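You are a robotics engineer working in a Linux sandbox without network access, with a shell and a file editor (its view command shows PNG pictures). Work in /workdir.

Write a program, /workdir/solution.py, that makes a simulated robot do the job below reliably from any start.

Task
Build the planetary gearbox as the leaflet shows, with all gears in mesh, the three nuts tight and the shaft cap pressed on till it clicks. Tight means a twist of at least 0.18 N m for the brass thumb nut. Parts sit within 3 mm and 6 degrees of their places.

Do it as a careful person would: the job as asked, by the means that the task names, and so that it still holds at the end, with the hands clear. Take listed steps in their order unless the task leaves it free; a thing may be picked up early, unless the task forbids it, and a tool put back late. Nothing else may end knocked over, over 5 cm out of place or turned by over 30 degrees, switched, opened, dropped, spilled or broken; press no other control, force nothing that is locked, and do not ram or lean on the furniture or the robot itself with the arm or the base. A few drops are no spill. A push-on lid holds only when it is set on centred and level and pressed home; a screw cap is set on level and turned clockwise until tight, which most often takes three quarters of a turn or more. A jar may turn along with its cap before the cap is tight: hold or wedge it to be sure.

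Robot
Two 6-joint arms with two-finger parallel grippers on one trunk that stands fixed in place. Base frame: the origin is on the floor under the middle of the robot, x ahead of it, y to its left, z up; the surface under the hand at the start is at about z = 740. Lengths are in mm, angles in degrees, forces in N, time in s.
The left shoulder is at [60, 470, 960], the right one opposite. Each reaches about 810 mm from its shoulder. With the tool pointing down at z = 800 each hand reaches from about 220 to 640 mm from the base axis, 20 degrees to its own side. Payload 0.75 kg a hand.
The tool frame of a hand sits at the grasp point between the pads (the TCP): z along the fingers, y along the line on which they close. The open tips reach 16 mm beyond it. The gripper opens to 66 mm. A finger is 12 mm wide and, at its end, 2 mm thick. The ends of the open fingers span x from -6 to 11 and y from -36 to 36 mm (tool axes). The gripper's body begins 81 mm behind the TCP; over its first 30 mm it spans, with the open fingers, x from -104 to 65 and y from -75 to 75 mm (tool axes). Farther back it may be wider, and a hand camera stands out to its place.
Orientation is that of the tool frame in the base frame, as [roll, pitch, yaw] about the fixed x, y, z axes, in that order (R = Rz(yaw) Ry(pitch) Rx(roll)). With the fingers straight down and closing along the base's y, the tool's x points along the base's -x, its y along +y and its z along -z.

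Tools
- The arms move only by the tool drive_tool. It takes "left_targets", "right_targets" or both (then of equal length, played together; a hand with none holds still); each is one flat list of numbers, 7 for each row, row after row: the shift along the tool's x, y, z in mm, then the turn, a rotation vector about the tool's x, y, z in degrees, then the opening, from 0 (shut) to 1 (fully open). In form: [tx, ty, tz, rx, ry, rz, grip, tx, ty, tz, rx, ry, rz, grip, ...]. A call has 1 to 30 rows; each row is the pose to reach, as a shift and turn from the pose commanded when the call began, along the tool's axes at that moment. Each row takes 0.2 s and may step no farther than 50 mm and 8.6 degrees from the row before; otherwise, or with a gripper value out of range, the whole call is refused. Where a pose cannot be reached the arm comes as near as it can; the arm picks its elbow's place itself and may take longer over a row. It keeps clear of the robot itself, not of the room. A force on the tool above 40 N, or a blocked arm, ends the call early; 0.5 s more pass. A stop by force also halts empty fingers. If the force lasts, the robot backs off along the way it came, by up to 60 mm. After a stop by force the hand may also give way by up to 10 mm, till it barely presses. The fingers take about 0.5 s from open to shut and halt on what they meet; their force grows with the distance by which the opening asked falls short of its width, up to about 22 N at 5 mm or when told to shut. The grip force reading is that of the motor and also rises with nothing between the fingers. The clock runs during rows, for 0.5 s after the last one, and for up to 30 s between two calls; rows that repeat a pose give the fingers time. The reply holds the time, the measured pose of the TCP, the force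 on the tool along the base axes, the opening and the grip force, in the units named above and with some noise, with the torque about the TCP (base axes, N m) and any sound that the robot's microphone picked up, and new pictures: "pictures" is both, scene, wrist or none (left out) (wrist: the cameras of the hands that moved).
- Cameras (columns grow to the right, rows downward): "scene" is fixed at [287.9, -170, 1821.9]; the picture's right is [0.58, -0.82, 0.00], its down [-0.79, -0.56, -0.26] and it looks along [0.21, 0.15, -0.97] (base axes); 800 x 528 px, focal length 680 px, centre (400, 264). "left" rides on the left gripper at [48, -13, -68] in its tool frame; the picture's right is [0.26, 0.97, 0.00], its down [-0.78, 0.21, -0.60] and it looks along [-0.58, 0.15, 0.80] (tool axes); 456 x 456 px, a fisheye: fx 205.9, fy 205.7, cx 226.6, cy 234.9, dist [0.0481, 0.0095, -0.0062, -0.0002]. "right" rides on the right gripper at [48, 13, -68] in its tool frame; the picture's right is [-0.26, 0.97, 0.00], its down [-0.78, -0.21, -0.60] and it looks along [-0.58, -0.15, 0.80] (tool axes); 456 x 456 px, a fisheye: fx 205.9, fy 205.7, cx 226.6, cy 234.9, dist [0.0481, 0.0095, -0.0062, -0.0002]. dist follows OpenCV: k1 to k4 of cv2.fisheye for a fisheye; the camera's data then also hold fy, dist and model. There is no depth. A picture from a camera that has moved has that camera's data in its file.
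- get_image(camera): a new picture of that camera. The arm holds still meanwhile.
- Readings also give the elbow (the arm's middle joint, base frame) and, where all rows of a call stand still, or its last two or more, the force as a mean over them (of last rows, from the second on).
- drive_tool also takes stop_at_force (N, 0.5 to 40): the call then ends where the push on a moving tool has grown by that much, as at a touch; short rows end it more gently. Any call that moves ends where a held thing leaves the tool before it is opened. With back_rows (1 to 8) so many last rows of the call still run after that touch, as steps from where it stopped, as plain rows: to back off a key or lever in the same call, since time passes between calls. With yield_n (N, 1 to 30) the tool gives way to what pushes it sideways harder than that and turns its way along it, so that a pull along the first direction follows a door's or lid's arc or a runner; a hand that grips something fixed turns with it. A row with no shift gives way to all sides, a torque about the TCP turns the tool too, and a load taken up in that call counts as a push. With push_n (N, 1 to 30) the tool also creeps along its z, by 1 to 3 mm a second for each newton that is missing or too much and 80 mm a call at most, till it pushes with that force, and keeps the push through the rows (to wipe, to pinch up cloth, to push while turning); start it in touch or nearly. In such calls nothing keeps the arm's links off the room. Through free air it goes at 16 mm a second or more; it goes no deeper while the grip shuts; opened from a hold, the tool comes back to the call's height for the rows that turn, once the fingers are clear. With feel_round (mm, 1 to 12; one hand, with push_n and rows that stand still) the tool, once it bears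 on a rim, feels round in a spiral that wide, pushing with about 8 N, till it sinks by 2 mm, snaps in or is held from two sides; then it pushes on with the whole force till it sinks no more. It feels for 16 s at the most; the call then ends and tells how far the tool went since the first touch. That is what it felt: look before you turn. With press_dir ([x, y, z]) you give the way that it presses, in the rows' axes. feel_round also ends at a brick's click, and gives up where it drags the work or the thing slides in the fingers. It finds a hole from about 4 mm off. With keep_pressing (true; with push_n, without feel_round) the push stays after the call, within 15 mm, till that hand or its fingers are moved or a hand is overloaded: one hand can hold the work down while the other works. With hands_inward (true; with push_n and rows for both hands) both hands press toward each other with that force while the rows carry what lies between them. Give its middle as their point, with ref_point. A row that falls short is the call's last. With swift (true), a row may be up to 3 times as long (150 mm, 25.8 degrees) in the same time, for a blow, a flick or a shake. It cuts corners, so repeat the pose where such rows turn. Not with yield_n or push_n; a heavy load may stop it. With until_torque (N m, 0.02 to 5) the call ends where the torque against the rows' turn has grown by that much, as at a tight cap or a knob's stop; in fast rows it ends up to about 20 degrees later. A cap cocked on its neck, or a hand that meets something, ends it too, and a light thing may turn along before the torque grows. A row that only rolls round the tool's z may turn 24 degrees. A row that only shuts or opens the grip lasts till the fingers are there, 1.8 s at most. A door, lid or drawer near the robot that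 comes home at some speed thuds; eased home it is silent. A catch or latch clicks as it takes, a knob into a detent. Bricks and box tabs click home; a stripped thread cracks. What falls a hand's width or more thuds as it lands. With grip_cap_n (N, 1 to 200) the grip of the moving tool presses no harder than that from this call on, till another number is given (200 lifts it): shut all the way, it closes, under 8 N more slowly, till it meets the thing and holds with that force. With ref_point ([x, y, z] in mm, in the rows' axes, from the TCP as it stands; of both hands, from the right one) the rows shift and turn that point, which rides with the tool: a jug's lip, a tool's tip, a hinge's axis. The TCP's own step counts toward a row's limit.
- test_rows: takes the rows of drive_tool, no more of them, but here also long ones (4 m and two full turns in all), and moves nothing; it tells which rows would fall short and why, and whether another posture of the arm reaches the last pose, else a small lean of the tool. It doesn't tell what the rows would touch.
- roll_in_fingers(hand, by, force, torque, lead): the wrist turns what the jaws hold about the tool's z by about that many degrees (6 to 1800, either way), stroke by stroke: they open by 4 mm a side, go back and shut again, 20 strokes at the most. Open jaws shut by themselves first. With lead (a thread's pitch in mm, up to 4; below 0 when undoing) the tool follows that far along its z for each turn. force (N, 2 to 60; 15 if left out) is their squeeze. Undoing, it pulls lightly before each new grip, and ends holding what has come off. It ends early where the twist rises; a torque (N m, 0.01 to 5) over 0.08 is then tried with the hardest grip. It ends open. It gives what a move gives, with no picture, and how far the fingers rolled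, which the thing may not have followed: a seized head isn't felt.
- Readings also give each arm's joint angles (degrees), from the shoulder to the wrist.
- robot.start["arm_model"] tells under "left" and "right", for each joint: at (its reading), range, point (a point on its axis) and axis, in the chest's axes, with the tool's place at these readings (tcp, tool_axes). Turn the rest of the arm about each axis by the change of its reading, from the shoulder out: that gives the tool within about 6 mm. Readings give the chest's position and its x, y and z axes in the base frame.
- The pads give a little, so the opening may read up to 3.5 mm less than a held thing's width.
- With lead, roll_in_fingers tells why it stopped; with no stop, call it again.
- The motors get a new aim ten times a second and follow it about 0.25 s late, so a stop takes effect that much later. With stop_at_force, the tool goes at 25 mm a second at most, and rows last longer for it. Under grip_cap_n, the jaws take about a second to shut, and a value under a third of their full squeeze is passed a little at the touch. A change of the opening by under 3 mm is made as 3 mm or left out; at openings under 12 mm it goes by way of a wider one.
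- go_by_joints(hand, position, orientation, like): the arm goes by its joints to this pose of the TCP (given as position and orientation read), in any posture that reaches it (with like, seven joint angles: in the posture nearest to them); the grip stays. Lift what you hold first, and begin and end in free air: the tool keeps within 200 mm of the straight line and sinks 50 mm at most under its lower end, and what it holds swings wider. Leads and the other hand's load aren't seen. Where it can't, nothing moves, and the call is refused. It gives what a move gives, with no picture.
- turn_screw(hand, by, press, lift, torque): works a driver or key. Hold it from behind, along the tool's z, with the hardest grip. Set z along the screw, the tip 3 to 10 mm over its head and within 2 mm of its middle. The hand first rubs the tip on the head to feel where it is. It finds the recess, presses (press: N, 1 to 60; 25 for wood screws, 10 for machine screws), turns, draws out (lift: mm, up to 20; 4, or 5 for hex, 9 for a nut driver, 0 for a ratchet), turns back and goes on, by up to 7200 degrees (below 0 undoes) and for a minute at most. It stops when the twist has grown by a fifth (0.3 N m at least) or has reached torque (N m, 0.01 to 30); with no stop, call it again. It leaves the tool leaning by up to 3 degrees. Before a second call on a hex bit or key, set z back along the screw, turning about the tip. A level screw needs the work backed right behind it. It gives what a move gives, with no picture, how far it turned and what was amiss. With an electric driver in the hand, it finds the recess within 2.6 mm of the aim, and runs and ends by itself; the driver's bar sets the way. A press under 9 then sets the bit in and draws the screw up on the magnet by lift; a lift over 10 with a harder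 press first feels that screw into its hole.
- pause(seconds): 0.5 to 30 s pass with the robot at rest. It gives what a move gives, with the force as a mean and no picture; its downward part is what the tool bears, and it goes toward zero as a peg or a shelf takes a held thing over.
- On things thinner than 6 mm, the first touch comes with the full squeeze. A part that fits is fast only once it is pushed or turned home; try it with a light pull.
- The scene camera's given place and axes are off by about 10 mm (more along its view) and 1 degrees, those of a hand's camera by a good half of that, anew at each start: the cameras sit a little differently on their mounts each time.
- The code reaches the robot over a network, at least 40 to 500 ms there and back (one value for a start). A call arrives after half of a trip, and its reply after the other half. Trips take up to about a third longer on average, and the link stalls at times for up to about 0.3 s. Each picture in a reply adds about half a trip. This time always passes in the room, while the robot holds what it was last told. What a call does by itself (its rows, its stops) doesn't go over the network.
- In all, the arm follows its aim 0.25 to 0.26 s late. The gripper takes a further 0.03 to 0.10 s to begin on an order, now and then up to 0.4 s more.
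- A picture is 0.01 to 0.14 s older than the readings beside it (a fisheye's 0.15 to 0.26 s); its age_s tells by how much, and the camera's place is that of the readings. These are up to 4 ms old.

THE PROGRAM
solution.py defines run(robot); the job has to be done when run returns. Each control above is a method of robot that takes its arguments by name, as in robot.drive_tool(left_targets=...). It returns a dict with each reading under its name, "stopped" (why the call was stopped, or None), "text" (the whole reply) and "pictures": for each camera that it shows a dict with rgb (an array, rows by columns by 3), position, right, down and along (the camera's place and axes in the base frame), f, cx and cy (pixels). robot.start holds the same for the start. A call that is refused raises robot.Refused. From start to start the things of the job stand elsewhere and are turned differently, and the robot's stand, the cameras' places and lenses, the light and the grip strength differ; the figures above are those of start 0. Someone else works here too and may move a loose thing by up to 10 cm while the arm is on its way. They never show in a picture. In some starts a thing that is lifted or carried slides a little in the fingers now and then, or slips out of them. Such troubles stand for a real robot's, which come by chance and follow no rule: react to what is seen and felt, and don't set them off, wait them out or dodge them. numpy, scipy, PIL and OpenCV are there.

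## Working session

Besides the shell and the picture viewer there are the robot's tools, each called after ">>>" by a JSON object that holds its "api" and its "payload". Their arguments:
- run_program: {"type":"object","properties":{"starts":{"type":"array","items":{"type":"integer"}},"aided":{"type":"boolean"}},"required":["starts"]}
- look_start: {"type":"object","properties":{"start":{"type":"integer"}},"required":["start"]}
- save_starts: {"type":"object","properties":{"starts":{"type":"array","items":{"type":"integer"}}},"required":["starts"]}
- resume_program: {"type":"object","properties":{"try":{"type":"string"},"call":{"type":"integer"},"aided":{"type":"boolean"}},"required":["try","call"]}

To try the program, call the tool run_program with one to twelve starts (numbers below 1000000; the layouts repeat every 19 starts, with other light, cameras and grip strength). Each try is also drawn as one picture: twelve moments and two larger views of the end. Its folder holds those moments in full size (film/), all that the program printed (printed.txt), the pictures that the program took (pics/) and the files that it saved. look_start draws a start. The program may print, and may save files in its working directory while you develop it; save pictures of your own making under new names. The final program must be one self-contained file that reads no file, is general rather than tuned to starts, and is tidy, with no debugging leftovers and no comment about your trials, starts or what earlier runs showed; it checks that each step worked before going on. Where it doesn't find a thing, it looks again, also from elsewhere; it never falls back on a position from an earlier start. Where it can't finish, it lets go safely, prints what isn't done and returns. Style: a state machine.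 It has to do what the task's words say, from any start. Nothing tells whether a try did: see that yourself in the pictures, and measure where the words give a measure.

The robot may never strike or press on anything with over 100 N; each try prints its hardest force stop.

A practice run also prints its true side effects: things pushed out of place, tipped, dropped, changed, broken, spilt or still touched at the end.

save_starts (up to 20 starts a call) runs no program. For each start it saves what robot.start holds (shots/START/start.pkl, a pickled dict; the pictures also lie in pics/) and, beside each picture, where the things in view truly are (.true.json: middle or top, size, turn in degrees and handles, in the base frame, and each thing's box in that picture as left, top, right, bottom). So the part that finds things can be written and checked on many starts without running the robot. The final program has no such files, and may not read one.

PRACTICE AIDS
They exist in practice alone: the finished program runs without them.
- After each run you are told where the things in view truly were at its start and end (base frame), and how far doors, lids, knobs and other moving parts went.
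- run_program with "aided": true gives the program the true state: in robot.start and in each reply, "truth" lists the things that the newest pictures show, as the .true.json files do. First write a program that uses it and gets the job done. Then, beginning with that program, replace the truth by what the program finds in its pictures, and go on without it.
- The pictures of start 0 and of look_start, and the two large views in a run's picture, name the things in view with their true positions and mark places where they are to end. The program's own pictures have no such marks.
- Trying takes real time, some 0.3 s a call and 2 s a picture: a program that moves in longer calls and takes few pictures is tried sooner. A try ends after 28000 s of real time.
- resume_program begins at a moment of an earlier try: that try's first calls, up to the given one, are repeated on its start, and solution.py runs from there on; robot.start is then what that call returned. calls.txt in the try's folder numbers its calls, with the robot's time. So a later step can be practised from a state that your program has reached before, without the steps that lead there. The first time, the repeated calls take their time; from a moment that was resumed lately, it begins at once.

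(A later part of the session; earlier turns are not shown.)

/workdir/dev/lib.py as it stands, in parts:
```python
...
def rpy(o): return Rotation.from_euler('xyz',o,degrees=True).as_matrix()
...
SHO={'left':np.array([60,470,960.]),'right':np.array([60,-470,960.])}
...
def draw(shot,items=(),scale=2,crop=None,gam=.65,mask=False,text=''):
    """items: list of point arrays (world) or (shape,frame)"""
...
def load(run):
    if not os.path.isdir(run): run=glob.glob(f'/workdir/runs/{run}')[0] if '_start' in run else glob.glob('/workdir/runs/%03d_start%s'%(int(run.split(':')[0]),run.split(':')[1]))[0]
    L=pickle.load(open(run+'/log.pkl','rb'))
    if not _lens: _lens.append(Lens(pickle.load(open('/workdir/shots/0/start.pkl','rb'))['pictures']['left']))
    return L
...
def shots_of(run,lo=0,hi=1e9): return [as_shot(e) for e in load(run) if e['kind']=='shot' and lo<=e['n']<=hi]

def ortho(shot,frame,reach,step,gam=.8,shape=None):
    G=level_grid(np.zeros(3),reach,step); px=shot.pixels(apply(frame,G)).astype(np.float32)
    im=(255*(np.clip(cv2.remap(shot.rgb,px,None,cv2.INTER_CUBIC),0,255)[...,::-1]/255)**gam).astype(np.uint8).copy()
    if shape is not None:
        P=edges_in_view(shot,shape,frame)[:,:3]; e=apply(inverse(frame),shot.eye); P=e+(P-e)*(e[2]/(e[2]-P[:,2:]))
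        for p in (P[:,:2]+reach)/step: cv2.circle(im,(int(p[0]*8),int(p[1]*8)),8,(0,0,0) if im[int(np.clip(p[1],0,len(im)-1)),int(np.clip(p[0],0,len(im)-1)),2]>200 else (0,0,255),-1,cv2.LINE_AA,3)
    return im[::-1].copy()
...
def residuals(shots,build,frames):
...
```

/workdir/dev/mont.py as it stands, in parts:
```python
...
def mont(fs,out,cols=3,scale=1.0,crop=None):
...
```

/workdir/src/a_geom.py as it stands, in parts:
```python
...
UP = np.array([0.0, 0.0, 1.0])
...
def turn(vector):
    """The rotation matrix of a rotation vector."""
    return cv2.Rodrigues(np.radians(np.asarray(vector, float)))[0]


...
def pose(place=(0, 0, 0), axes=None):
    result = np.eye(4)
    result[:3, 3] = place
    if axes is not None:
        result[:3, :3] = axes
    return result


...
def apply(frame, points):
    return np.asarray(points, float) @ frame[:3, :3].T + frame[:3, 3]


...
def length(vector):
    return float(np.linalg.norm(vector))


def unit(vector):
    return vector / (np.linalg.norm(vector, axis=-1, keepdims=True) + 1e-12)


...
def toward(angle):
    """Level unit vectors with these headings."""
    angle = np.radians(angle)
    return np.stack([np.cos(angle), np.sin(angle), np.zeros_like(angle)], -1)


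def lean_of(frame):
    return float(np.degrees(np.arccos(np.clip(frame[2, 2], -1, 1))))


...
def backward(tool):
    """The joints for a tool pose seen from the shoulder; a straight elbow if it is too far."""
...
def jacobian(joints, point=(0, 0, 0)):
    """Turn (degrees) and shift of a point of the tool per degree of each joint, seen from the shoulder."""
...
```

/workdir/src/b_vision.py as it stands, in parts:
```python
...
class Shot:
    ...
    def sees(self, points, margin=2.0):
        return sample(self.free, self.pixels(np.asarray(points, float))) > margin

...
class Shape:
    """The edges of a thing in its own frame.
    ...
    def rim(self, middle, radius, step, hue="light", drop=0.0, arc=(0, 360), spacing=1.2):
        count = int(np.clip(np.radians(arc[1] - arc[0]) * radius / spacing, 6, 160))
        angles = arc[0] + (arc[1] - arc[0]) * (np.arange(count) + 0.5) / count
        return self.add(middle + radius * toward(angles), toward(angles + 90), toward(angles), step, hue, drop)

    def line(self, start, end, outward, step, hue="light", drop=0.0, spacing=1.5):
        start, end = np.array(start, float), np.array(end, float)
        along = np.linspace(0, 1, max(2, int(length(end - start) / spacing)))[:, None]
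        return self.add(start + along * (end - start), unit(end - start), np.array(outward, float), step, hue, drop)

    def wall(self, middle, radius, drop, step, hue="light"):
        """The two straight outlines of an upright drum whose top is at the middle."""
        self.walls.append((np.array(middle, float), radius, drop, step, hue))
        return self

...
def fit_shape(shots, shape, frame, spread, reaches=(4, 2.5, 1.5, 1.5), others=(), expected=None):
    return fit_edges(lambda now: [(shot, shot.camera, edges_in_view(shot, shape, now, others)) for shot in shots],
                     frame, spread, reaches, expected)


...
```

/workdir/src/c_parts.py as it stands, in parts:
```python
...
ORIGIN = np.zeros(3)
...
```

View /workdir/v/a.png

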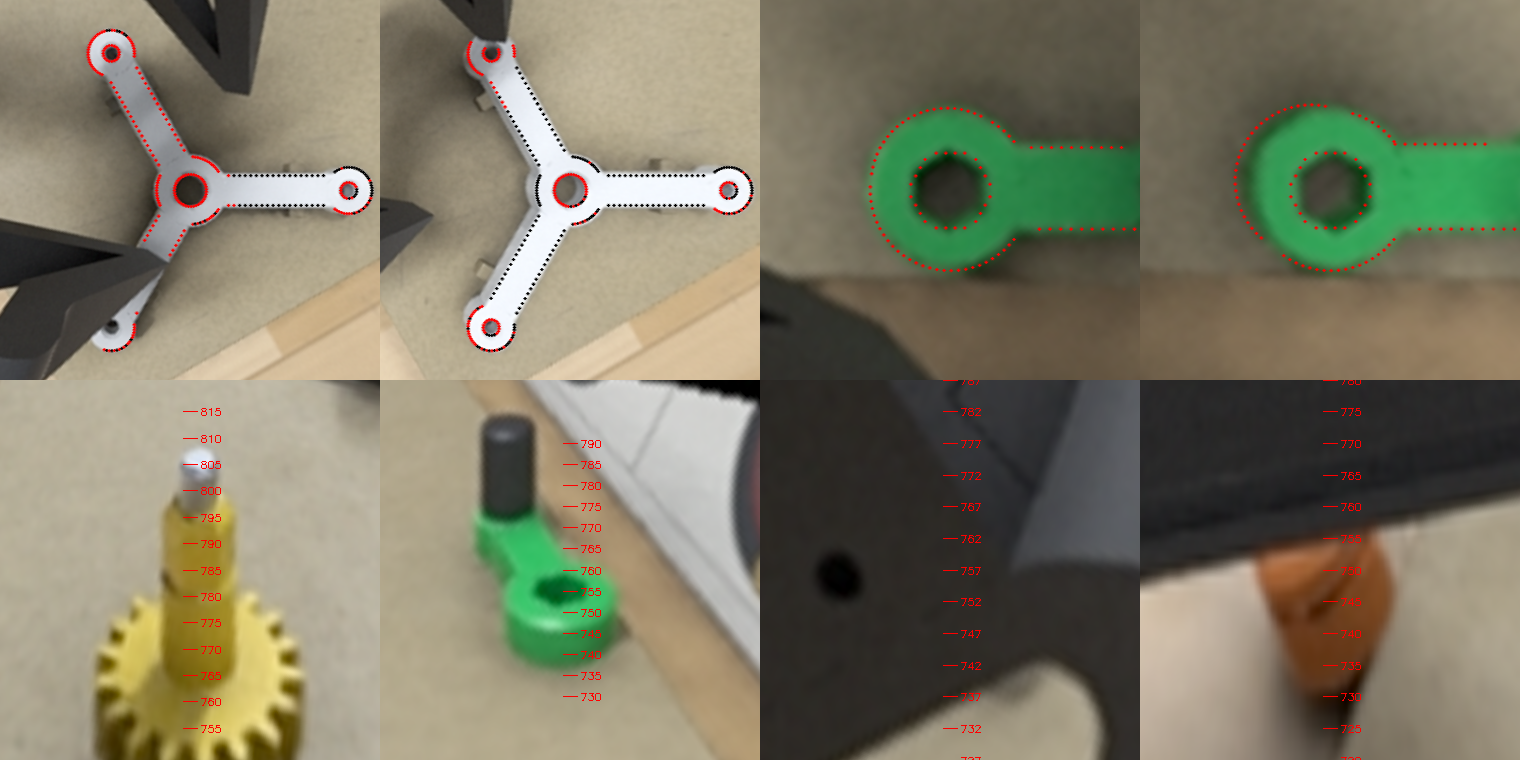

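View /workdir/start0/pics/000_scene.png

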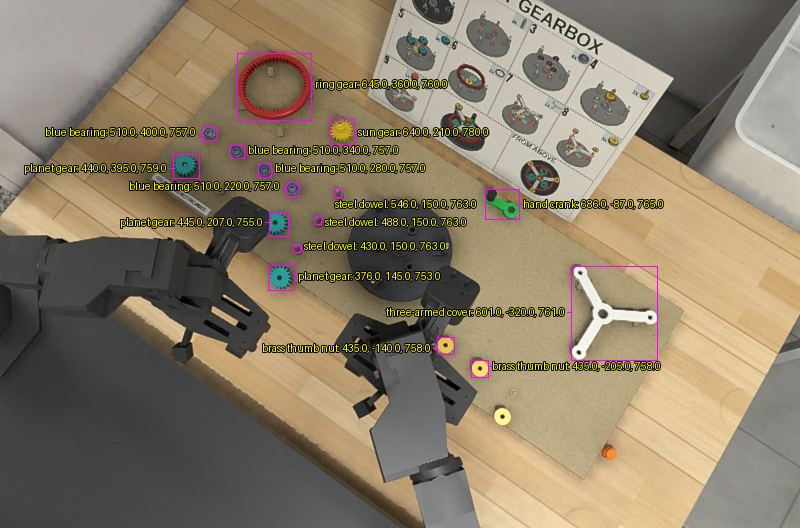

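```bash
cd /workdir; cat dev/t9.py; cat dev/x1.py; cat dev/mont.py; python3 -c "
import json
t=json.load(open('shots/0/pics/000_scene.true.json'))
th=t['things'] if isinstance(t,dict) else t
for x in th: print(x)
" | cut -c1-330
```

```text
from lib import *
seen={}
for r in ('9:0','11:0','12:0','14:0'):
  for e in load(r):
    if e['kind']=='shot':
        th=e['truth']; th=th['things'] if isinstance(th,dict) else th
        for t in th:
            if t['name'][:3] in ('sha','han','thr','sun','rin'): seen[t['name']]={k:v for k,v in t.items() if k!='box'}
for v in seen.values(): print(v)
S=shots_of('14:0'); O=np.array([525,10,756.5]); ims=[]
P=((3,cover_shape,(617, -317, 764),120,90), (4,crank_shape,(686, -104, 756),360,32))
for i,b,p,per,h in P:
    sh=b(); ss=S[3*i:3*i+3]; s=ss[0]; c=np.array(p)-O
    best=max(((edge_strength(s,sh,F),k,F) for k,F in enumerate(pose(c+(x,y,0),about_z(a)) for x in range(-4,5,2) for y in range(-4,5,2) for a in np.arange(0,per,max(per/60,2)))))[2]
    f=fit_shape(ss,sh,best,(5,5,5,5,5,5) if i==3 else (.1,.1,5,5,5,5),(6,4,3,2,2))
    Fs=[fit_shape([x],sh,f.frame,(.3,.3,1,2,2,.5),(3,2,2)).frame for x in ss]
    print(b.__name__,f.frame[:3,3]+O,'tilt %.1f yaw %.1f'%(lean_of(f.frame),heading(f.frame[:,0])),'%.2f'%f.share,residuals(ss,b,Fs))
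    ims+=[ortho(ss[k],Fs[k],h,h/190,shape=sh)[:380,:380] for k in (0,1)]
# side views
def side(s,c,h=30):
    d=unit((c-s.eye)*[1,1,0]); F=pose(c,np.c_[np.cross(d,UP),UP,-d]); im=ortho(s,F,h,h/190)[:380,:380].copy()
    for z in range(-30,31,5): y=int(190-z*190/h); cv2.line(im,(183,y),(197,y),(0,0,255)); cv2.putText(im,str(int(c[2]+z+756.5)),(200,y+4),0,.35,(0,0,255))
    return im
ims+=[side(S[6],np.array([638,212,785])-O,36),side(S[9],np.array([686,-105,760])-O,45),side(S[9],np.array([433,-204,757])-O),side(S[10],np.array([437,-438,750])-O)]
mont(ims,'v/a.png',4,1)
def main(robot):
    hands = restore('/workdir/runs/008_start0/cp_cal.pkl', robot)['hands']
    for hand, things in zip(hands, (((440, 395, 766), (640, 210, 800), (645, 360, 775)), ((601, -320, 766), (686, -87, 783), (435, -205, 765), (441, -440, 762)))):
        for p in things:
            top = np.array(p) - O
            for back, h, swing, lean in ((0, 35, 20, 38), (70, 25, 25, 38), (60, 25, 60, 30)):
                az = hand.bearing_to(top) - hand.sign * swing
                if p[:2] == (640, 210) or p[0] == 686: h += 15
                hand.move(hand.view_pose(top - back * toward(az), top[2] + h + 14, swing, lean), pace=40, look=True)
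            hand.move(raised(hand.tool, 70))
        hand.move(park_pose(hand))
import sys,cv2,numpy as np
def mont(fs,out,cols=3,scale=1.0,crop=None):
    ims=[]
    for f in fs:
        im=cv2.imread(f) if isinstance(f,str) else f
        if crop: im=im[crop[1]:crop[3],crop[0]:crop[2]]
        im=cv2.resize(im,None,fx=scale,fy=scale,interpolation=cv2.INTER_CUBIC if scale>=1 else cv2.INTER_AREA)
        if isinstance(f,str): cv2.putText(im,f.split('/')[-1][:-4],(4,14),0,.5,(0,0,255),1)
        ims.append(im)
    h=max(i.shape[0] for i in ims);w=max(i.shape[1] for i in ims)
    ims=[cv2.copyMakeBorder(i,0,h-i.shape[0],0,w-i.shape[1],0) for i in ims]
    while len(ims)%cols: ims.append(ims[0]*0)
    cv2.imwrite(out,np.vstack([np.hstack(ims[i:i+cols]) for i in range(0,len(ims),cols)]))
if __name__=='__main__':
    a=sys.argv
    crop=None
    if a[4].count(',')==3: crop=[int(x) for x in a[4].split(',')]; fs=a[5:]
    else: fs=a[4:]
    mont(fs,a[1],int(a[2]),float(a[3]),crop)
{'name': 'steel dowel', 'centre': [430.0, 150.0, 763.0], 'size': [8.0, 8.0, 30.0], 'yaw': -90.0, 'tilt': 0, 'foot_top_z': [748.0, 778.0], 'box': [293, 244, 300, 252]}
{'name': 'planet gear', 'centre': [440.0, 395.0, 759.0], 'size': [40.0, 39.0, 14.0], 'yaw': -90.0, 'tilt': 0, 'foot_top_z': [752.0, 766.0], 'box': [173, 154, 199, 178]}
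{'name': 'steel dowel', 'centre': [488.0, 150.0, 763.0], 'size': [8.0, 8.0, 30.0], 'yaw': -90.0, 'tilt': 0, 'foot_top_z': [748.0, 778.0], 'box': [315, 216, 321, 224]}
{'name': 'planet gear', 'centre': [445.0, 207.0, 755.0], 'size': [40.0, 39.0, 14.0], 'yaw': -16.0, 'tilt': 0, 'foot_top_z': [748.0, 762.0], 'box': [269, 212, 288, 236]}
{'name': 'steel dowel', 'centre': [546.0, 150.0, 763.0], 'size': [8.0, 8.0, 30.0], 'yaw': -90.0, 'tilt': 0, 'foot_top_z': [748.0, 778.0], 'box': [335, 188, 341, 197]}
{'name': 'planet gear', 'centre': [376.0, 145.0, 753.0], 'size': [40.0, 39.0, 14.0], 'yaw': 53.0, 'tilt': 17, 'foot_top_z': [738.0, 768.0], 'box': [268, 265, 294, 290]}
{'name': 'blue bearing', 'centre': [510.0, 400.0, 757.0], 'size': [22.0, 22.0, 7.0], 'yaw': -90.0, 'tilt': 0, 'foot_top_z': [754.0, 761.0], 'box': [202, 127, 216, 140]}
{'name': 'blue bearing', 'centre': [510.0, 340.0, 757.0], 'size': [22.0, 22.0, 7.0], 'yaw': -90.0, 'tilt': 0, 'foot_top_z': [754.0, 761.0], 'box': [230, 145, 244, 158]}
{'name': 'blue bearing', 'centre': [510.0, 280.0, 757.0], 'size': [22.0, 22.0, 7.0], 'yaw': -90.0, 'tilt': 0, 'foot_top_z': [754.0, 761.0], 'box': [258, 163, 271, 177]}
{'name': 'blue bearing', 'centre': [510.0, 220.0, 757.0], 'size': [22.0, 22.0, 7.0], 'yaw': -90.0, 'tilt': 0, 'foot_top_z': [754.0, 761.0], 'box': [286, 182, 299, 196]}
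{'name': 'sun gear', 'centre': [640.0, 210.0, 780.0], 'size': [40.0, 39.0, 61.0], 'yaw': -90.0, 'tilt': 0, 'foot_top_z': [749.0, 810.0], 'box': [330, 118, 354, 144]}
{'name': 'ring gear', 'centre': [645.0, 360.0, 760.0], 'size': [128.0, 128.0, 14.0], 'yaw': 148.0, 'tilt': 4, 'foot_top_z': [747.0, 772.0], 'box': [237, 53, 311, 120]}
{'name': 'three-armed cover', 'centre': [601.0, -320.0, 761.0], 'size': [152.0, 134.0, 10.0], 'yaw': -90.0, 'tilt': 0, 'foot_top_z': [756.0, 766.0], 'box': [571, 266, 657, 360]}
{'name': 'hand crank', 'centre': [686.0, -87.0, 765.0], 'size': [61.0, 28.0, 35.0], 'yaw': 92.0, 'tilt': 0, 'foot_top_z': [748.0, 783.0], 'box': [485, 189, 519, 219]}
{'name': 'brass thumb nut', 'centre': [435.0, -140.0, 758.0], 'size': [26.0, 26.0, 14.0], 'yaw': -90.0, 'tilt': 0, 'foot_top_z': [751.0, 765.0], 'box': [437, 337, 454, 354]}
{'name': 'brass thumb nut', 'centre': [435.0, -205.0, 758.0], 'size': [26.0, 26.0, 14.0], 'yaw': -90.0, 'tilt': 0, 'foot_top_z': [751.0, 765.0], 'box': [471, 360, 488, 377]}
```

```bash
cd /workdir; cat dev/plot.py; cat > dev/t1.py <<'E'
from lib import *
from plot import *
rows=[]
for run,side in (('14:0','left'),('14:0','right'),('12:0','left'),('11:0','left')):
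    prev=None
    for e in load(run):
        if e['kind']!='call' or side+'_position' not in e['r']: continue
        r=e['r']; T=pose(np.array(r[side+'_position'])-SHO[side],rpy(r[side+'_orientation'])); q=backward(T)
        J=jacobian(q); tau=J[:3].T@np.array(r[side+'_ft_torque'])+np.degrees(J[3:].T)@np.array(r[side+'_force'])/1000
        tg=e['k'].get(side+'_targets')
        if prev is not None and tg is not None and 'push_n' not in e['k'] and run=='14:0' or (prev is not None and tg is not None and T[2,3]>-150 and 'push_n' not in e['k']):
            rows.append(np.r_[q-prev,tau,q,len(tg)//7,side=='left'])
        prev=q
R=np.array(rows); print(R.shape)
for j in range(6):
    for sg in (1,-1):
        m=(R[:,j]*sg>.4)
        print(j+1,sg,m.sum(),np.percentile(R[m,6+j],[10,30,50,70,90]))
E
cd dev; python3 t1.py
```

```text
import cv2,numpy as np
COL=[(200,0,0),(0,0,220),(0,150,0),(0,140,200),(150,0,150),(120,120,0),(0,0,0)]
def plot(series,w=600,h=260,title='',lines=True,ylim=None):
    im=np.full((h,w,3),255,np.uint8)
    series=[(np.arange(len(s)),np.array(s,float)) if not isinstance(s,tuple) else (np.array(s[0],float),np.array(s[1],float)) for s in series]
    X=np.concatenate([s[0] for s in series]);Y=np.concatenate([s[1] for s in series])
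    x0,x1,y0,y1=np.nanmin(X),np.nanmax(X),np.nanmin(Y),np.nanmax(Y)
    if ylim: y0,y1=ylim
    f=lambda x,y:(int(45+(x-x0)/(x1-x0+1e-9)*(w-55)),int(h-20-(y-y0)/(y1-y0+1e-9)*(h-35)))
    for t in np.linspace(0,1,5):
        y=y0+t*(y1-y0);cv2.line(im,f(x0,y),f(x1,y),(220,220,220));cv2.putText(im,'%.2f'%y,(0,f(x0,y)[1]+4),0,.35,(0,0,0))
        x=x0+t*(x1-x0);cv2.line(im,f(x,y0),f(x,y1),(220,220,220));cv2.putText(im,'%.1f'%x,(f(x,y0)[0]-15,h-5),0,.35,(0,0,0))
    for k,(x,y) in enumerate(series):
        P=[f(a,b) for a,b in zip(x,y) if np.isfinite(b)]
        for p in P: cv2.circle(im,p,1 if lines else 2,COL[k%7],-1)
        if lines: cv2.polylines(im,[np.array(P)],False,COL[k%7])
    cv2.putText(im,title,(50,12),0,.45,(0,0,0))
    return im
def grid(ims,cols,out):
    ims=list(ims)
    while len(ims)%cols: ims.append(ims[0]*0+255)
    cv2.imwrite(out,np.vstack([np.hstack(ims[i:i+cols]) for i in range(0,len(ims),cols)]))
(62, 20)
1 1 19 [-0.65 -0.27 -0.02  0.11  0.45]
1 -1 18 [-0.64 -0.43 -0.25 -0.02  0.64]
2 1 25 [-1.28 -0.51 -0.19  0.1   0.31]
2 -1 37 [-0.76  0.36  1.28  1.52  1.89]
3 1 19 [-1.57 -1.39 -1.14 -0.94 -0.73]
3 -1 34 [0.59 1.06 1.24 1.66 2.07]
4 1 35 [-0.02  0.08  0.13  0.17  0.25]
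4 -1 27 [-0.25 -0.18 -0.15 -0.11  0.  ]
5 1 38 [-0.15 -0.01  0.23  0.62  1.28]
5 -1 23 [-0.91 -0.29 -0.03  0.25  1.11]
6 1 27 [-0.05 -0.03 -0.02 -0.01  0.01]
6 -1 35 [-0.02  0.01  0.02  0.03  0.07]
```

```bash
cd /workdir/dev; python3 -c "
from lib import *
for r in ('11:0','12:0'): print([e['n'] for e in load(r) if e['kind']=='shot'])
"; head -30 ../runs/011_start0/notes.txt | cut -c1-170
```

```text
[23, 24, 28, 29, 30, 35, 36, 38, 39, 40, 41, 42, 43, 47, 48, 49, 54, 55, 57, 58, 59, 60, 61, 62, 66, 67, 68, 73, 74, 76, 77, 78, 79]
[80, 81, 85, 86, 87, 92, 94, 96, 97, 98, 99, 100, 101, 105, 106, 107, 112, 114, 116, 117, 118, 119, 120, 121, 125, 126, 127, 132, 134, 136, 137, 138, 139, 140, 141, 145, 146, 147, 152, 154, 156, 157, 158, 159]
  27 descended [1.2 0.6 0.8]
  29 gripped G [ 20.97 137.69  16.52] F [-5.4  3.2  2.7] T [ 0.   -0.02  0.12] gap 6.9 22.3 slack [-0.05 -0.61  0.22  0.14  0.48 -0.17] None []
  30 lifted G [ 19.99 137.62  85.47] F [-0.9 -0.2 -4.1] T [-0.01 -0.09  0.02] gap 6.9 22.0 slack [-0.03  0.7   0.3  -0.25 -0.18  0.3 ] None []
  34 descended [-0.5  0.  -0.4]
  36 TRUE ('steel dowel', array([36. ,  1. , 30.5]), 'tilt', 0, 'yaw', -97.0, [772.0, 802.0])
  36 checkpoint hover0
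  37 felt G [37.8  -2.9  22.55] F [0.1 0.1 2.1] T [0.05 0.01 0.04] gap 6.9 22.0 slack [0. 0. 0. 0. 0. 0.] stopped in row 2 (left hand): it sank and bears again, or is hel
  38 TRUE ('steel dowel', array([37. ,  0. , 18.5]), 'tilt', 0, 'yaw', -96.0, [760.0, 790.0])
  39 opened G [34.56 -5.41 22.03] F [-1.6  1.1  0.3] T [ 0.   -0.07  0.04] gap 24.6 0.0 slack [-0.3  -0.01  0.02  0.07  0.24  0.04] None []
  41 TRUE ('steel dowel', array([37. ,  1. , 18.5]), 'tilt', 0, 'yaw', -97.0, [760.0, 790.0])
  46 descended [0.1 0.6 0.7]
  48 gripped G [-37.87 139.74  15.42] F [-5.3  3.7  3.2] T [-0.07  0.04 -0.04] gap 6.9 21.9 slack [ 0.   -0.63  0.37  0.73  0.1  -0.63] None []
  49 lifted G [-37.7  139.96  85.8 ] F [ 1.5 -1.4 -4.2] T [ 0.   -0.06  0.04] gap 6.9 22.3 slack [ 0.17  0.7   0.42 -0.25 -0.18  0.3 ] None []
  53 descended [-0.6  0.9 -0.8]
  55 TRUE ('steel dowel', array([-17. ,  32. ,  30.5]), 'tilt', 1, 'yaw', -96.0, [772.0, 802.0])
  55 checkpoint hover1
  56 felt G [-16.13  31.45  25.6 ] F [-0.1  1.3  2.4] T [-0.12 -0.08  0.02] gap 6.9 21.7 slack [0. 0. 0. 0. 0. 0.] stopped in row 2 (left hand): it sank and bears again, 
  57 TRUE ('steel dowel', array([-15. ,  33. ,  18.5]), 'tilt', 5, 'yaw', -97.0, [760.0, 790.0])
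  58 opened G [-16.27  31.62  25.49] F [ 0.  -0.2  0.2] T [0.01 0.01 0.03] gap 25.0 0.1 slack [-0.01 -0.02  0.02  0.21  0.01  0.04] None []
  60 TRUE ('steel dowel', array([-16. ,  34. ,  18.5]), 'tilt', 0, 'yaw', -96.0, [760.0, 790.0])
  65 descended [-0.4  0.2 -0.5]
  67 gripped G [-96.12 139.17  15.29] F [-4.5  4.1  4.8] T [-0.01  0.04 -0.06] gap 6.9 21.5 slack [ 0.   -0.75  0.36  0.76  0.09 -0.7 ] None []
  68 lifted G [-95.4  139.19  86.49] F [ 0.4 -0.5 -3.8] T [-0.02  0.   -0.04] gap 6.9 21.7 slack [ 0.17  0.7   0.42 -0.25 -0.18  0.3 ] None []
  72 descended [-0.3  0.8 -0.8]
  74 TRUE ('steel dowel', array([-17. , -30. ,  31.5]), 'tilt', 0, 'yaw', -98.0, [773.0, 803.0])
  74 checkpoint hover2
  75 felt G [-18.28 -29.87  25.7 ] F [-0.5  1.8  3.7] T [0.03 0.09 0.01] gap 6.9 21.1 slack [0. 0. 0. 0. 0. 0.] stopped in row 2 (left hand): it sank and bears again, or 
  76 TRUE ('steel dowel', array([-17. , -29. ,  18.5]), 'tilt', 3, 'yaw', -98.0, [760.0, 790.0])
  77 opened G [-15.86 -28.65  26.01] F [ 1.1 -1.9 -0.3] T [0.04 0.08 0.01] gap 25.0 0.2 slack [ 0.19  0.06 -0.13  0.06 -0.12 -0.01] None []
  79 TRUE ('steel dowel', array([-18. , -29. ,  18.5]), 'tilt', 0, 'yaw', -98.0, [760.0, 790.0])
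```

```bash
cd /workdir/dev; python3 - <<'E'
from lib import *
S={s.n:s for s in shots_of('11:0')+shots_of('12:0')}
ims=[draw(S[n],[],3,(apply(S[n].tool,[3,0,14.]),62),text=n) for n in (24,28,30,35,81,85,87,92)]
mont(ims,'../v/a.png',4,1)
E
```

```text
(no output)
```

View /workdir/v/a.png

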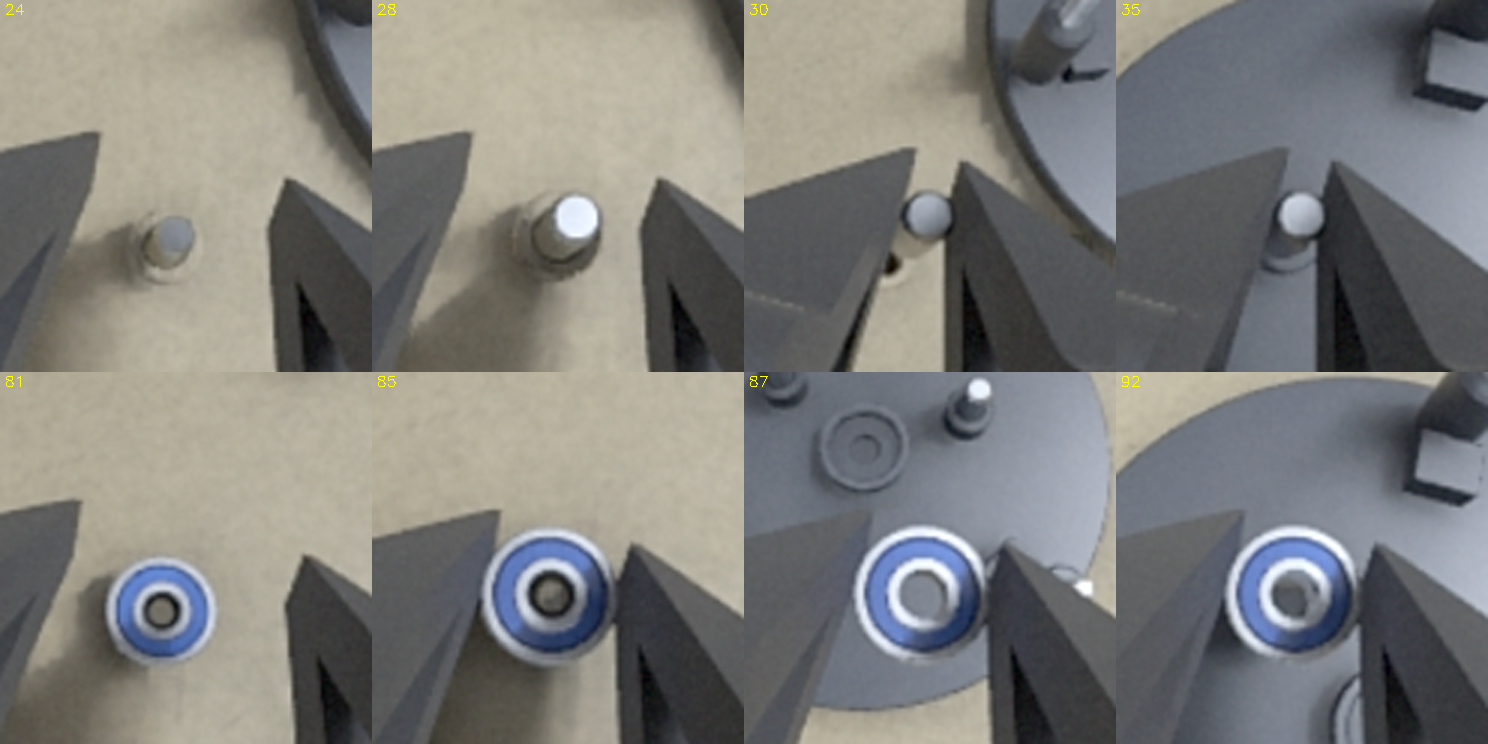

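```bash
cd /workdir; python3 - <<'E'
import json,glob
for s in range(19):
    seen={}
    for f in glob.glob(f'shots/{s}/pics/*.true.json'):
        t=json.load(open(f)); th=t['things'] if isinstance(t,dict) else t
        for x in th: seen[(x['name'],round(x['centre'][0]),round(x['centre'][1]))]=x
    out=[]
    for k,x in sorted(seen.items()):
        n=k[0].split()[-1] if 'gear' not in k[0] else k[0].split()[0]
        if n in('crank','cap','ring','cover') or x['tilt']>1: out.append('%s(%d,%d,%d-%d t%d y%d)'%(n,k[1],k[2],*x['foot_top_z'],x['tilt'],x['yaw']))
    print(s,len(seen),' '.join(out))
E
cd dev; python3 - <<'E'
from lib import *
S=shots_of('14:0'); O=np.array([525,10,756.5])
ims=[draw(S[n],[],4,(np.array(p)-O,46),gam=.9,text=n) for n,p in ((3,(640,210,790)),(4,(640,210,790)),(5,(640,210,790)),(15,(435,-205,760)),(16,(435,-205,760)),(17,(435,-205,760)),(18,(441,-440,752)),(19,(441,-440,752)),(20,(441,-440,752)),(12,(686,-87,765)),(13,(686,-87,765)),(1,(440,395,765)))]
mont(ims,'../v/a.png',4,1)
E
```

```text
0 16 crank(686,-87,748-783 t0 y92) planet(376,145,738-768 t17 y53) ring(645,360,747-772 t4 y148) cover(601,-320,756-766 t0 y-90)
1 16 crank(685,-158,748-783 t0 y-90) planet(416,164,738-764 t12 y-126) ring(753,345,736-777 t9 y-35) cover(651,-320,756-766 t0 y-90)
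2 16 crank(681,-61,748-783 t0 y-88) ring(712,366,737-773 t7 y27) cover(601,-320,756-766 t0 y-90)
3 16 crank(635,-159,748-783 t0 y-90) ring(657,432,738-772 t7 y92) cover(601,-320,756-766 t0 y-90)
4 16 crank(685,-159,748-783 t0 y-90) ring(701,370,747-771 t4 y32) cover(651,-320,756-766 t0 y-90)
5 16 crank(635,-58,748-783 t0 y-90) ring(707,452,740-773 t8 y-176) cover(601,-220,756-766 t0 y-90)
6 16 crank(685,-209,748-783 t0 y-90) planet(425,136,739-766 t16 y-165) ring(756,325,740-770 t7 y-177) cover(651,-370,756-766 t0 y-90)
7 16 crank(676,91,748-783 t0 y95) planet(372,253,738-766 t15 y145) ring(692,479,748-762 t0 y114) cover(601,-220,756-766 t0 y-90)
8 16 crank(695,-106,748-783 t0 y94) ring(697,341,738-776 t9 y-82) cover(601,-320,756-766 t0 y-90)
9 16 crank(635,-158,748-783 t0 y-90) ring(624,368,746-773 t4 y30) cover(601,-320,756-766 t0 y-90)
10 16 crank(635,-158,748-783 t0 y-90) ring(686,403,739-770 t7 y-163) cover(601,-320,756-766 t0 y-90)
11 16 crank(635,-58,748-783 t0 y-90) ring(695,462,736-779 t9 y-59) cover(601,-220,756-766 t0 y-90)
12 16 crank(635,-159,748-783 t0 y-90) planet(376,188,738-767 t17 y115) ring(644,410,747-770 t3 y162) cover(601,-320,756-766 t0 y-90)
13 16 crank(635,-159,748-783 t0 y-90) ring(657,318,748-768 t3 y80) cover(601,-320,756-766 t0 y-90)
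14 16 crank(635,-59,748-783 t0 y-90) planet(377,209,740-766 t18 y177) planet(379,290,737-769 t20 y138) ring(697,431,737-777 t9 y-23) cover(601,-220,756-766 t0 y-90)
15 16 nut(376,-247,737-760 t16 y-163) crank(635,-159,748-783 t0 y-90) planet(376,167,738-767 t17 y-141) ring(703,341,737-776 t9 y154) cover(601,-320,756-766 t0 y-90)
16 16 crank(635,-59,748-783 t0 y-90) ring(646,430,747-772 t4 y25) cover(601,-220,756-766 t0 y-90)
17 16 nut(377,-249,734-767 t40 y26) crank(683,-89,748-783 t0 y-92) ring(698,342,738-776 t9 y-170) cover(601,-320,756-766 t0 y-90)
18 16 crank(701,-109,748-783 t0 y-92) ring(701,361,738-775 t9 y-8) cover(601,-320,756-766 t0 y-90)
```

View /workdir/v/a.png

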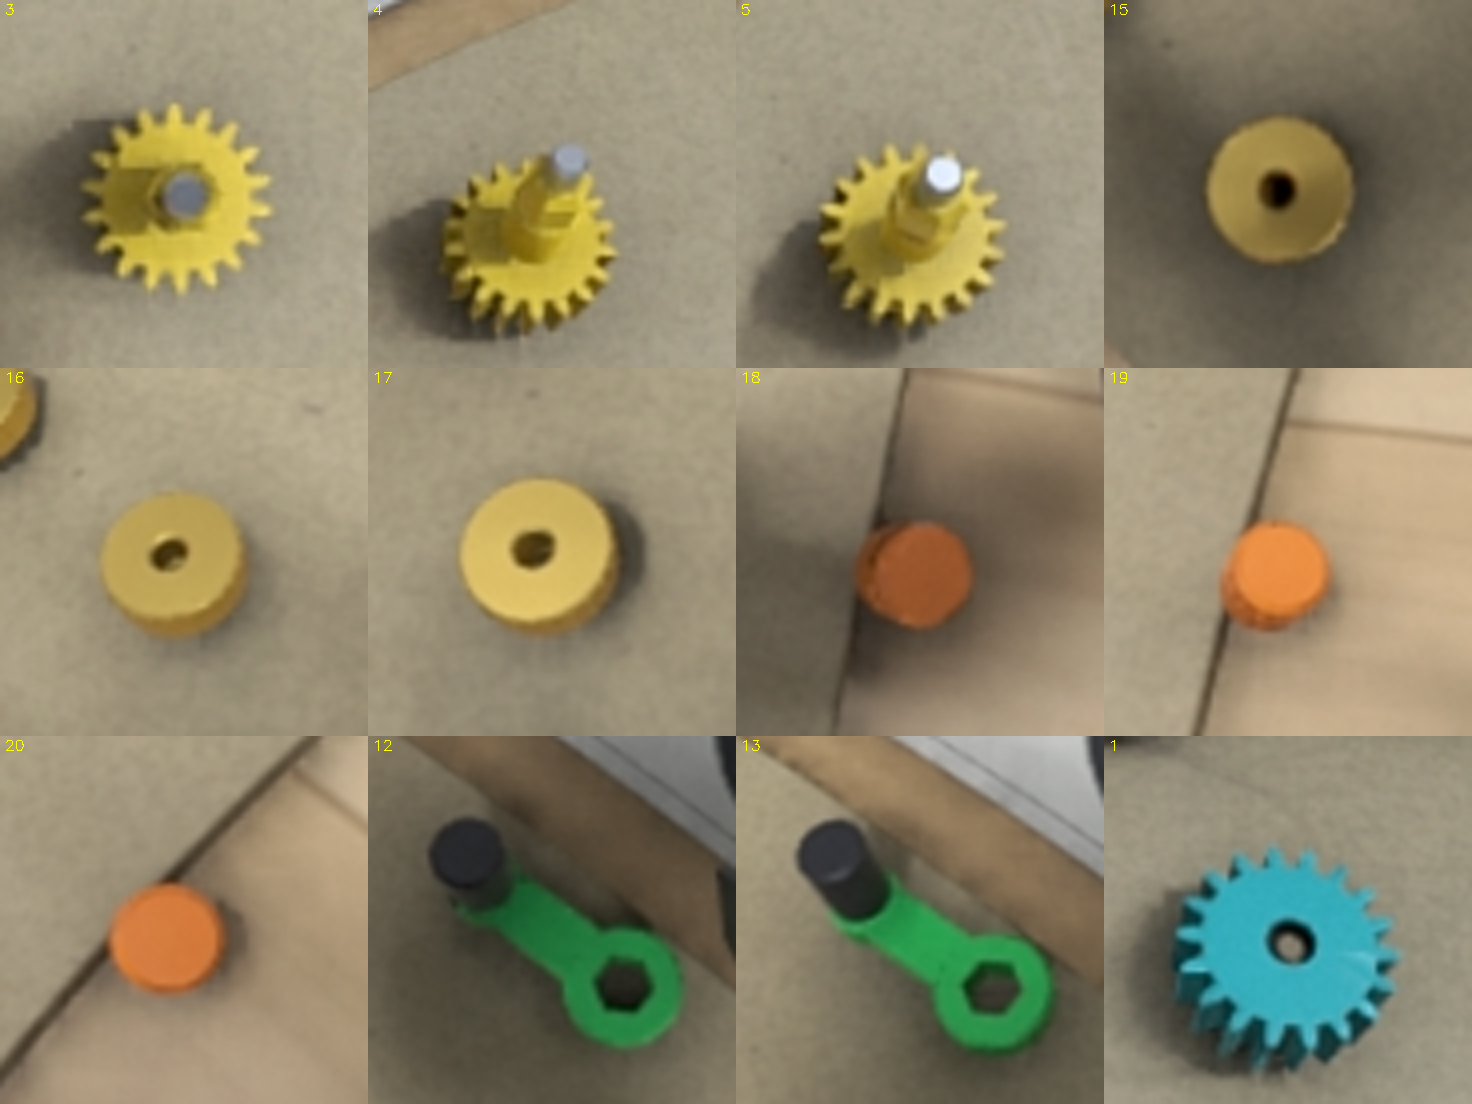

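```bash
cd /workdir/dev; python3 - <<'E'
from lib import *
S=shots_of('14:0'); O=np.array([525,10,756.5])
def side(s,c,h=30,zs=range(-30,31,5)):
    d=unit((c-s.eye)*[1,1,0]); F=pose(c,np.c_[np.cross(d,UP),UP,-d]); im=ortho(s,F,h,h/190)[:380,:380].copy()
    for z in zs: y=int(190-z*190/h); cv2.line(im,(183,y),(197,y),(0,0,255)); cv2.putText(im,str(int(c[2]+z+756.5)),(200,y+4),0,.35,(0,0,255))
    return im
for drop in (4,5,6,7,8,9,10):
    b=lambda: Shape().rim(ORIGIN,13,1,'yellow',drop=drop).rim(ORIGIN,3.4,-1,spacing=.8)
    f=fit_shape(S[15:18],b(),pose(np.array([433,-204,764])-O),(10,10,.01,5,5,5),(8,6,4,3,2,2))
    print(drop,f.frame[:3,3]+O,'%.1f %.2f'%(lean_of(f.frame),f.share),residuals(S[15:18],b,[f.frame]*3))
nut=f.frame[:3,3]
for r,drop in ((9,15),(9.5,15),(9,13),(10,15)):
    b=lambda: Shape().rim(ORIGIN,r,1,'red',drop=drop,spacing=1).wall(ORIGIN,r,drop,1,'red')
    f=max((fit_shape(S[18:21],b(),pose(np.array([438,-441,757])-O,turn(25*toward(a))),(15,15,.01,5,5,5),(8,6,4,3,2,2)) for a in range(0,360,45)),key=lambda f:f.count)
    print(r,drop,f.frame[:3,3]+O,'%.1f %.2f'%(lean_of(f.frame),f.share),residuals(S[18:21],b,[f.frame]*3))
ims=[draw(s,[(b(),f.frame)],5,(f.frame[:3,3],38)) for s in S[18:21]]
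A=[s for s in S+shots_of('8:0') if s.side=='right' and s.sees(np.array([nut]),5)[0]]
A.sort(key=lambda s:-(1-unit(s.eye-nut)[2])/length(s.eye-nut))
ims+=[draw(s,[],9,(nut-5*UP,21),gam=.9,text=(s.n,round(np.degrees(np.arccos(unit(s.eye-nut)[2]))))) for s in A[:5]]
mont(ims,'../v/a.png',4,1)
E
```

```text
4 [ 432.72 -204.62  763.43] 4.8 0.73 {'r13.0@0': '0.25/0.30', 'r3.4@0': '-0.09/0.26'}
5 [ 432.69 -204.63  763.48] 4.4 0.75 {'r13.0@0': '0.21/0.26', 'r3.4@0': '-0.09/0.24'}
6 [ 432.63 -204.6   763.62] 3.2 0.80 {'r13.0@0': '0.18/0.25', 'r3.4@0': '-0.10/0.23'}
7 [ 432.58 -204.56  763.58] 2.6 0.87 {'r13.0@0': '0.15/0.22', 'r3.4@0': '-0.06/0.27'}
8 [ 432.59 -204.51  763.5 ] 2.9 0.91 {'r13.0@0': '0.12/0.18', 'r3.4@0': '-0.06/0.27'}
9 [ 432.63 -204.44  763.48] 3.4 0.91 {'r13.0@0': '0.01/0.16', 'r3.4@0': '-0.06/0.24'}
10 [ 432.7  -204.46  763.17] 5.8 0.88 {'r13.0@0': '-0.03/0.18', 'r3.4@0': '-0.10/0.24'}
9 15 [ 436.62 -442.36  757.69] 28.6 0.74 {'r9.0@0': '0.02/0.30'}
9.5 15 [ 436.42 -441.3   756.21] 26.8 0.75 {'r9.5@0': '-0.10/0.38'}
9 13 [ 436.63 -442.23  756.96] 30.9 0.76 {'r9.0@0': '0.09/0.29'}
10 15 [ 436.51 -440.31  753.38] 19.6 0.70 {'r10.0@0': '-0.37/0.24'}
```

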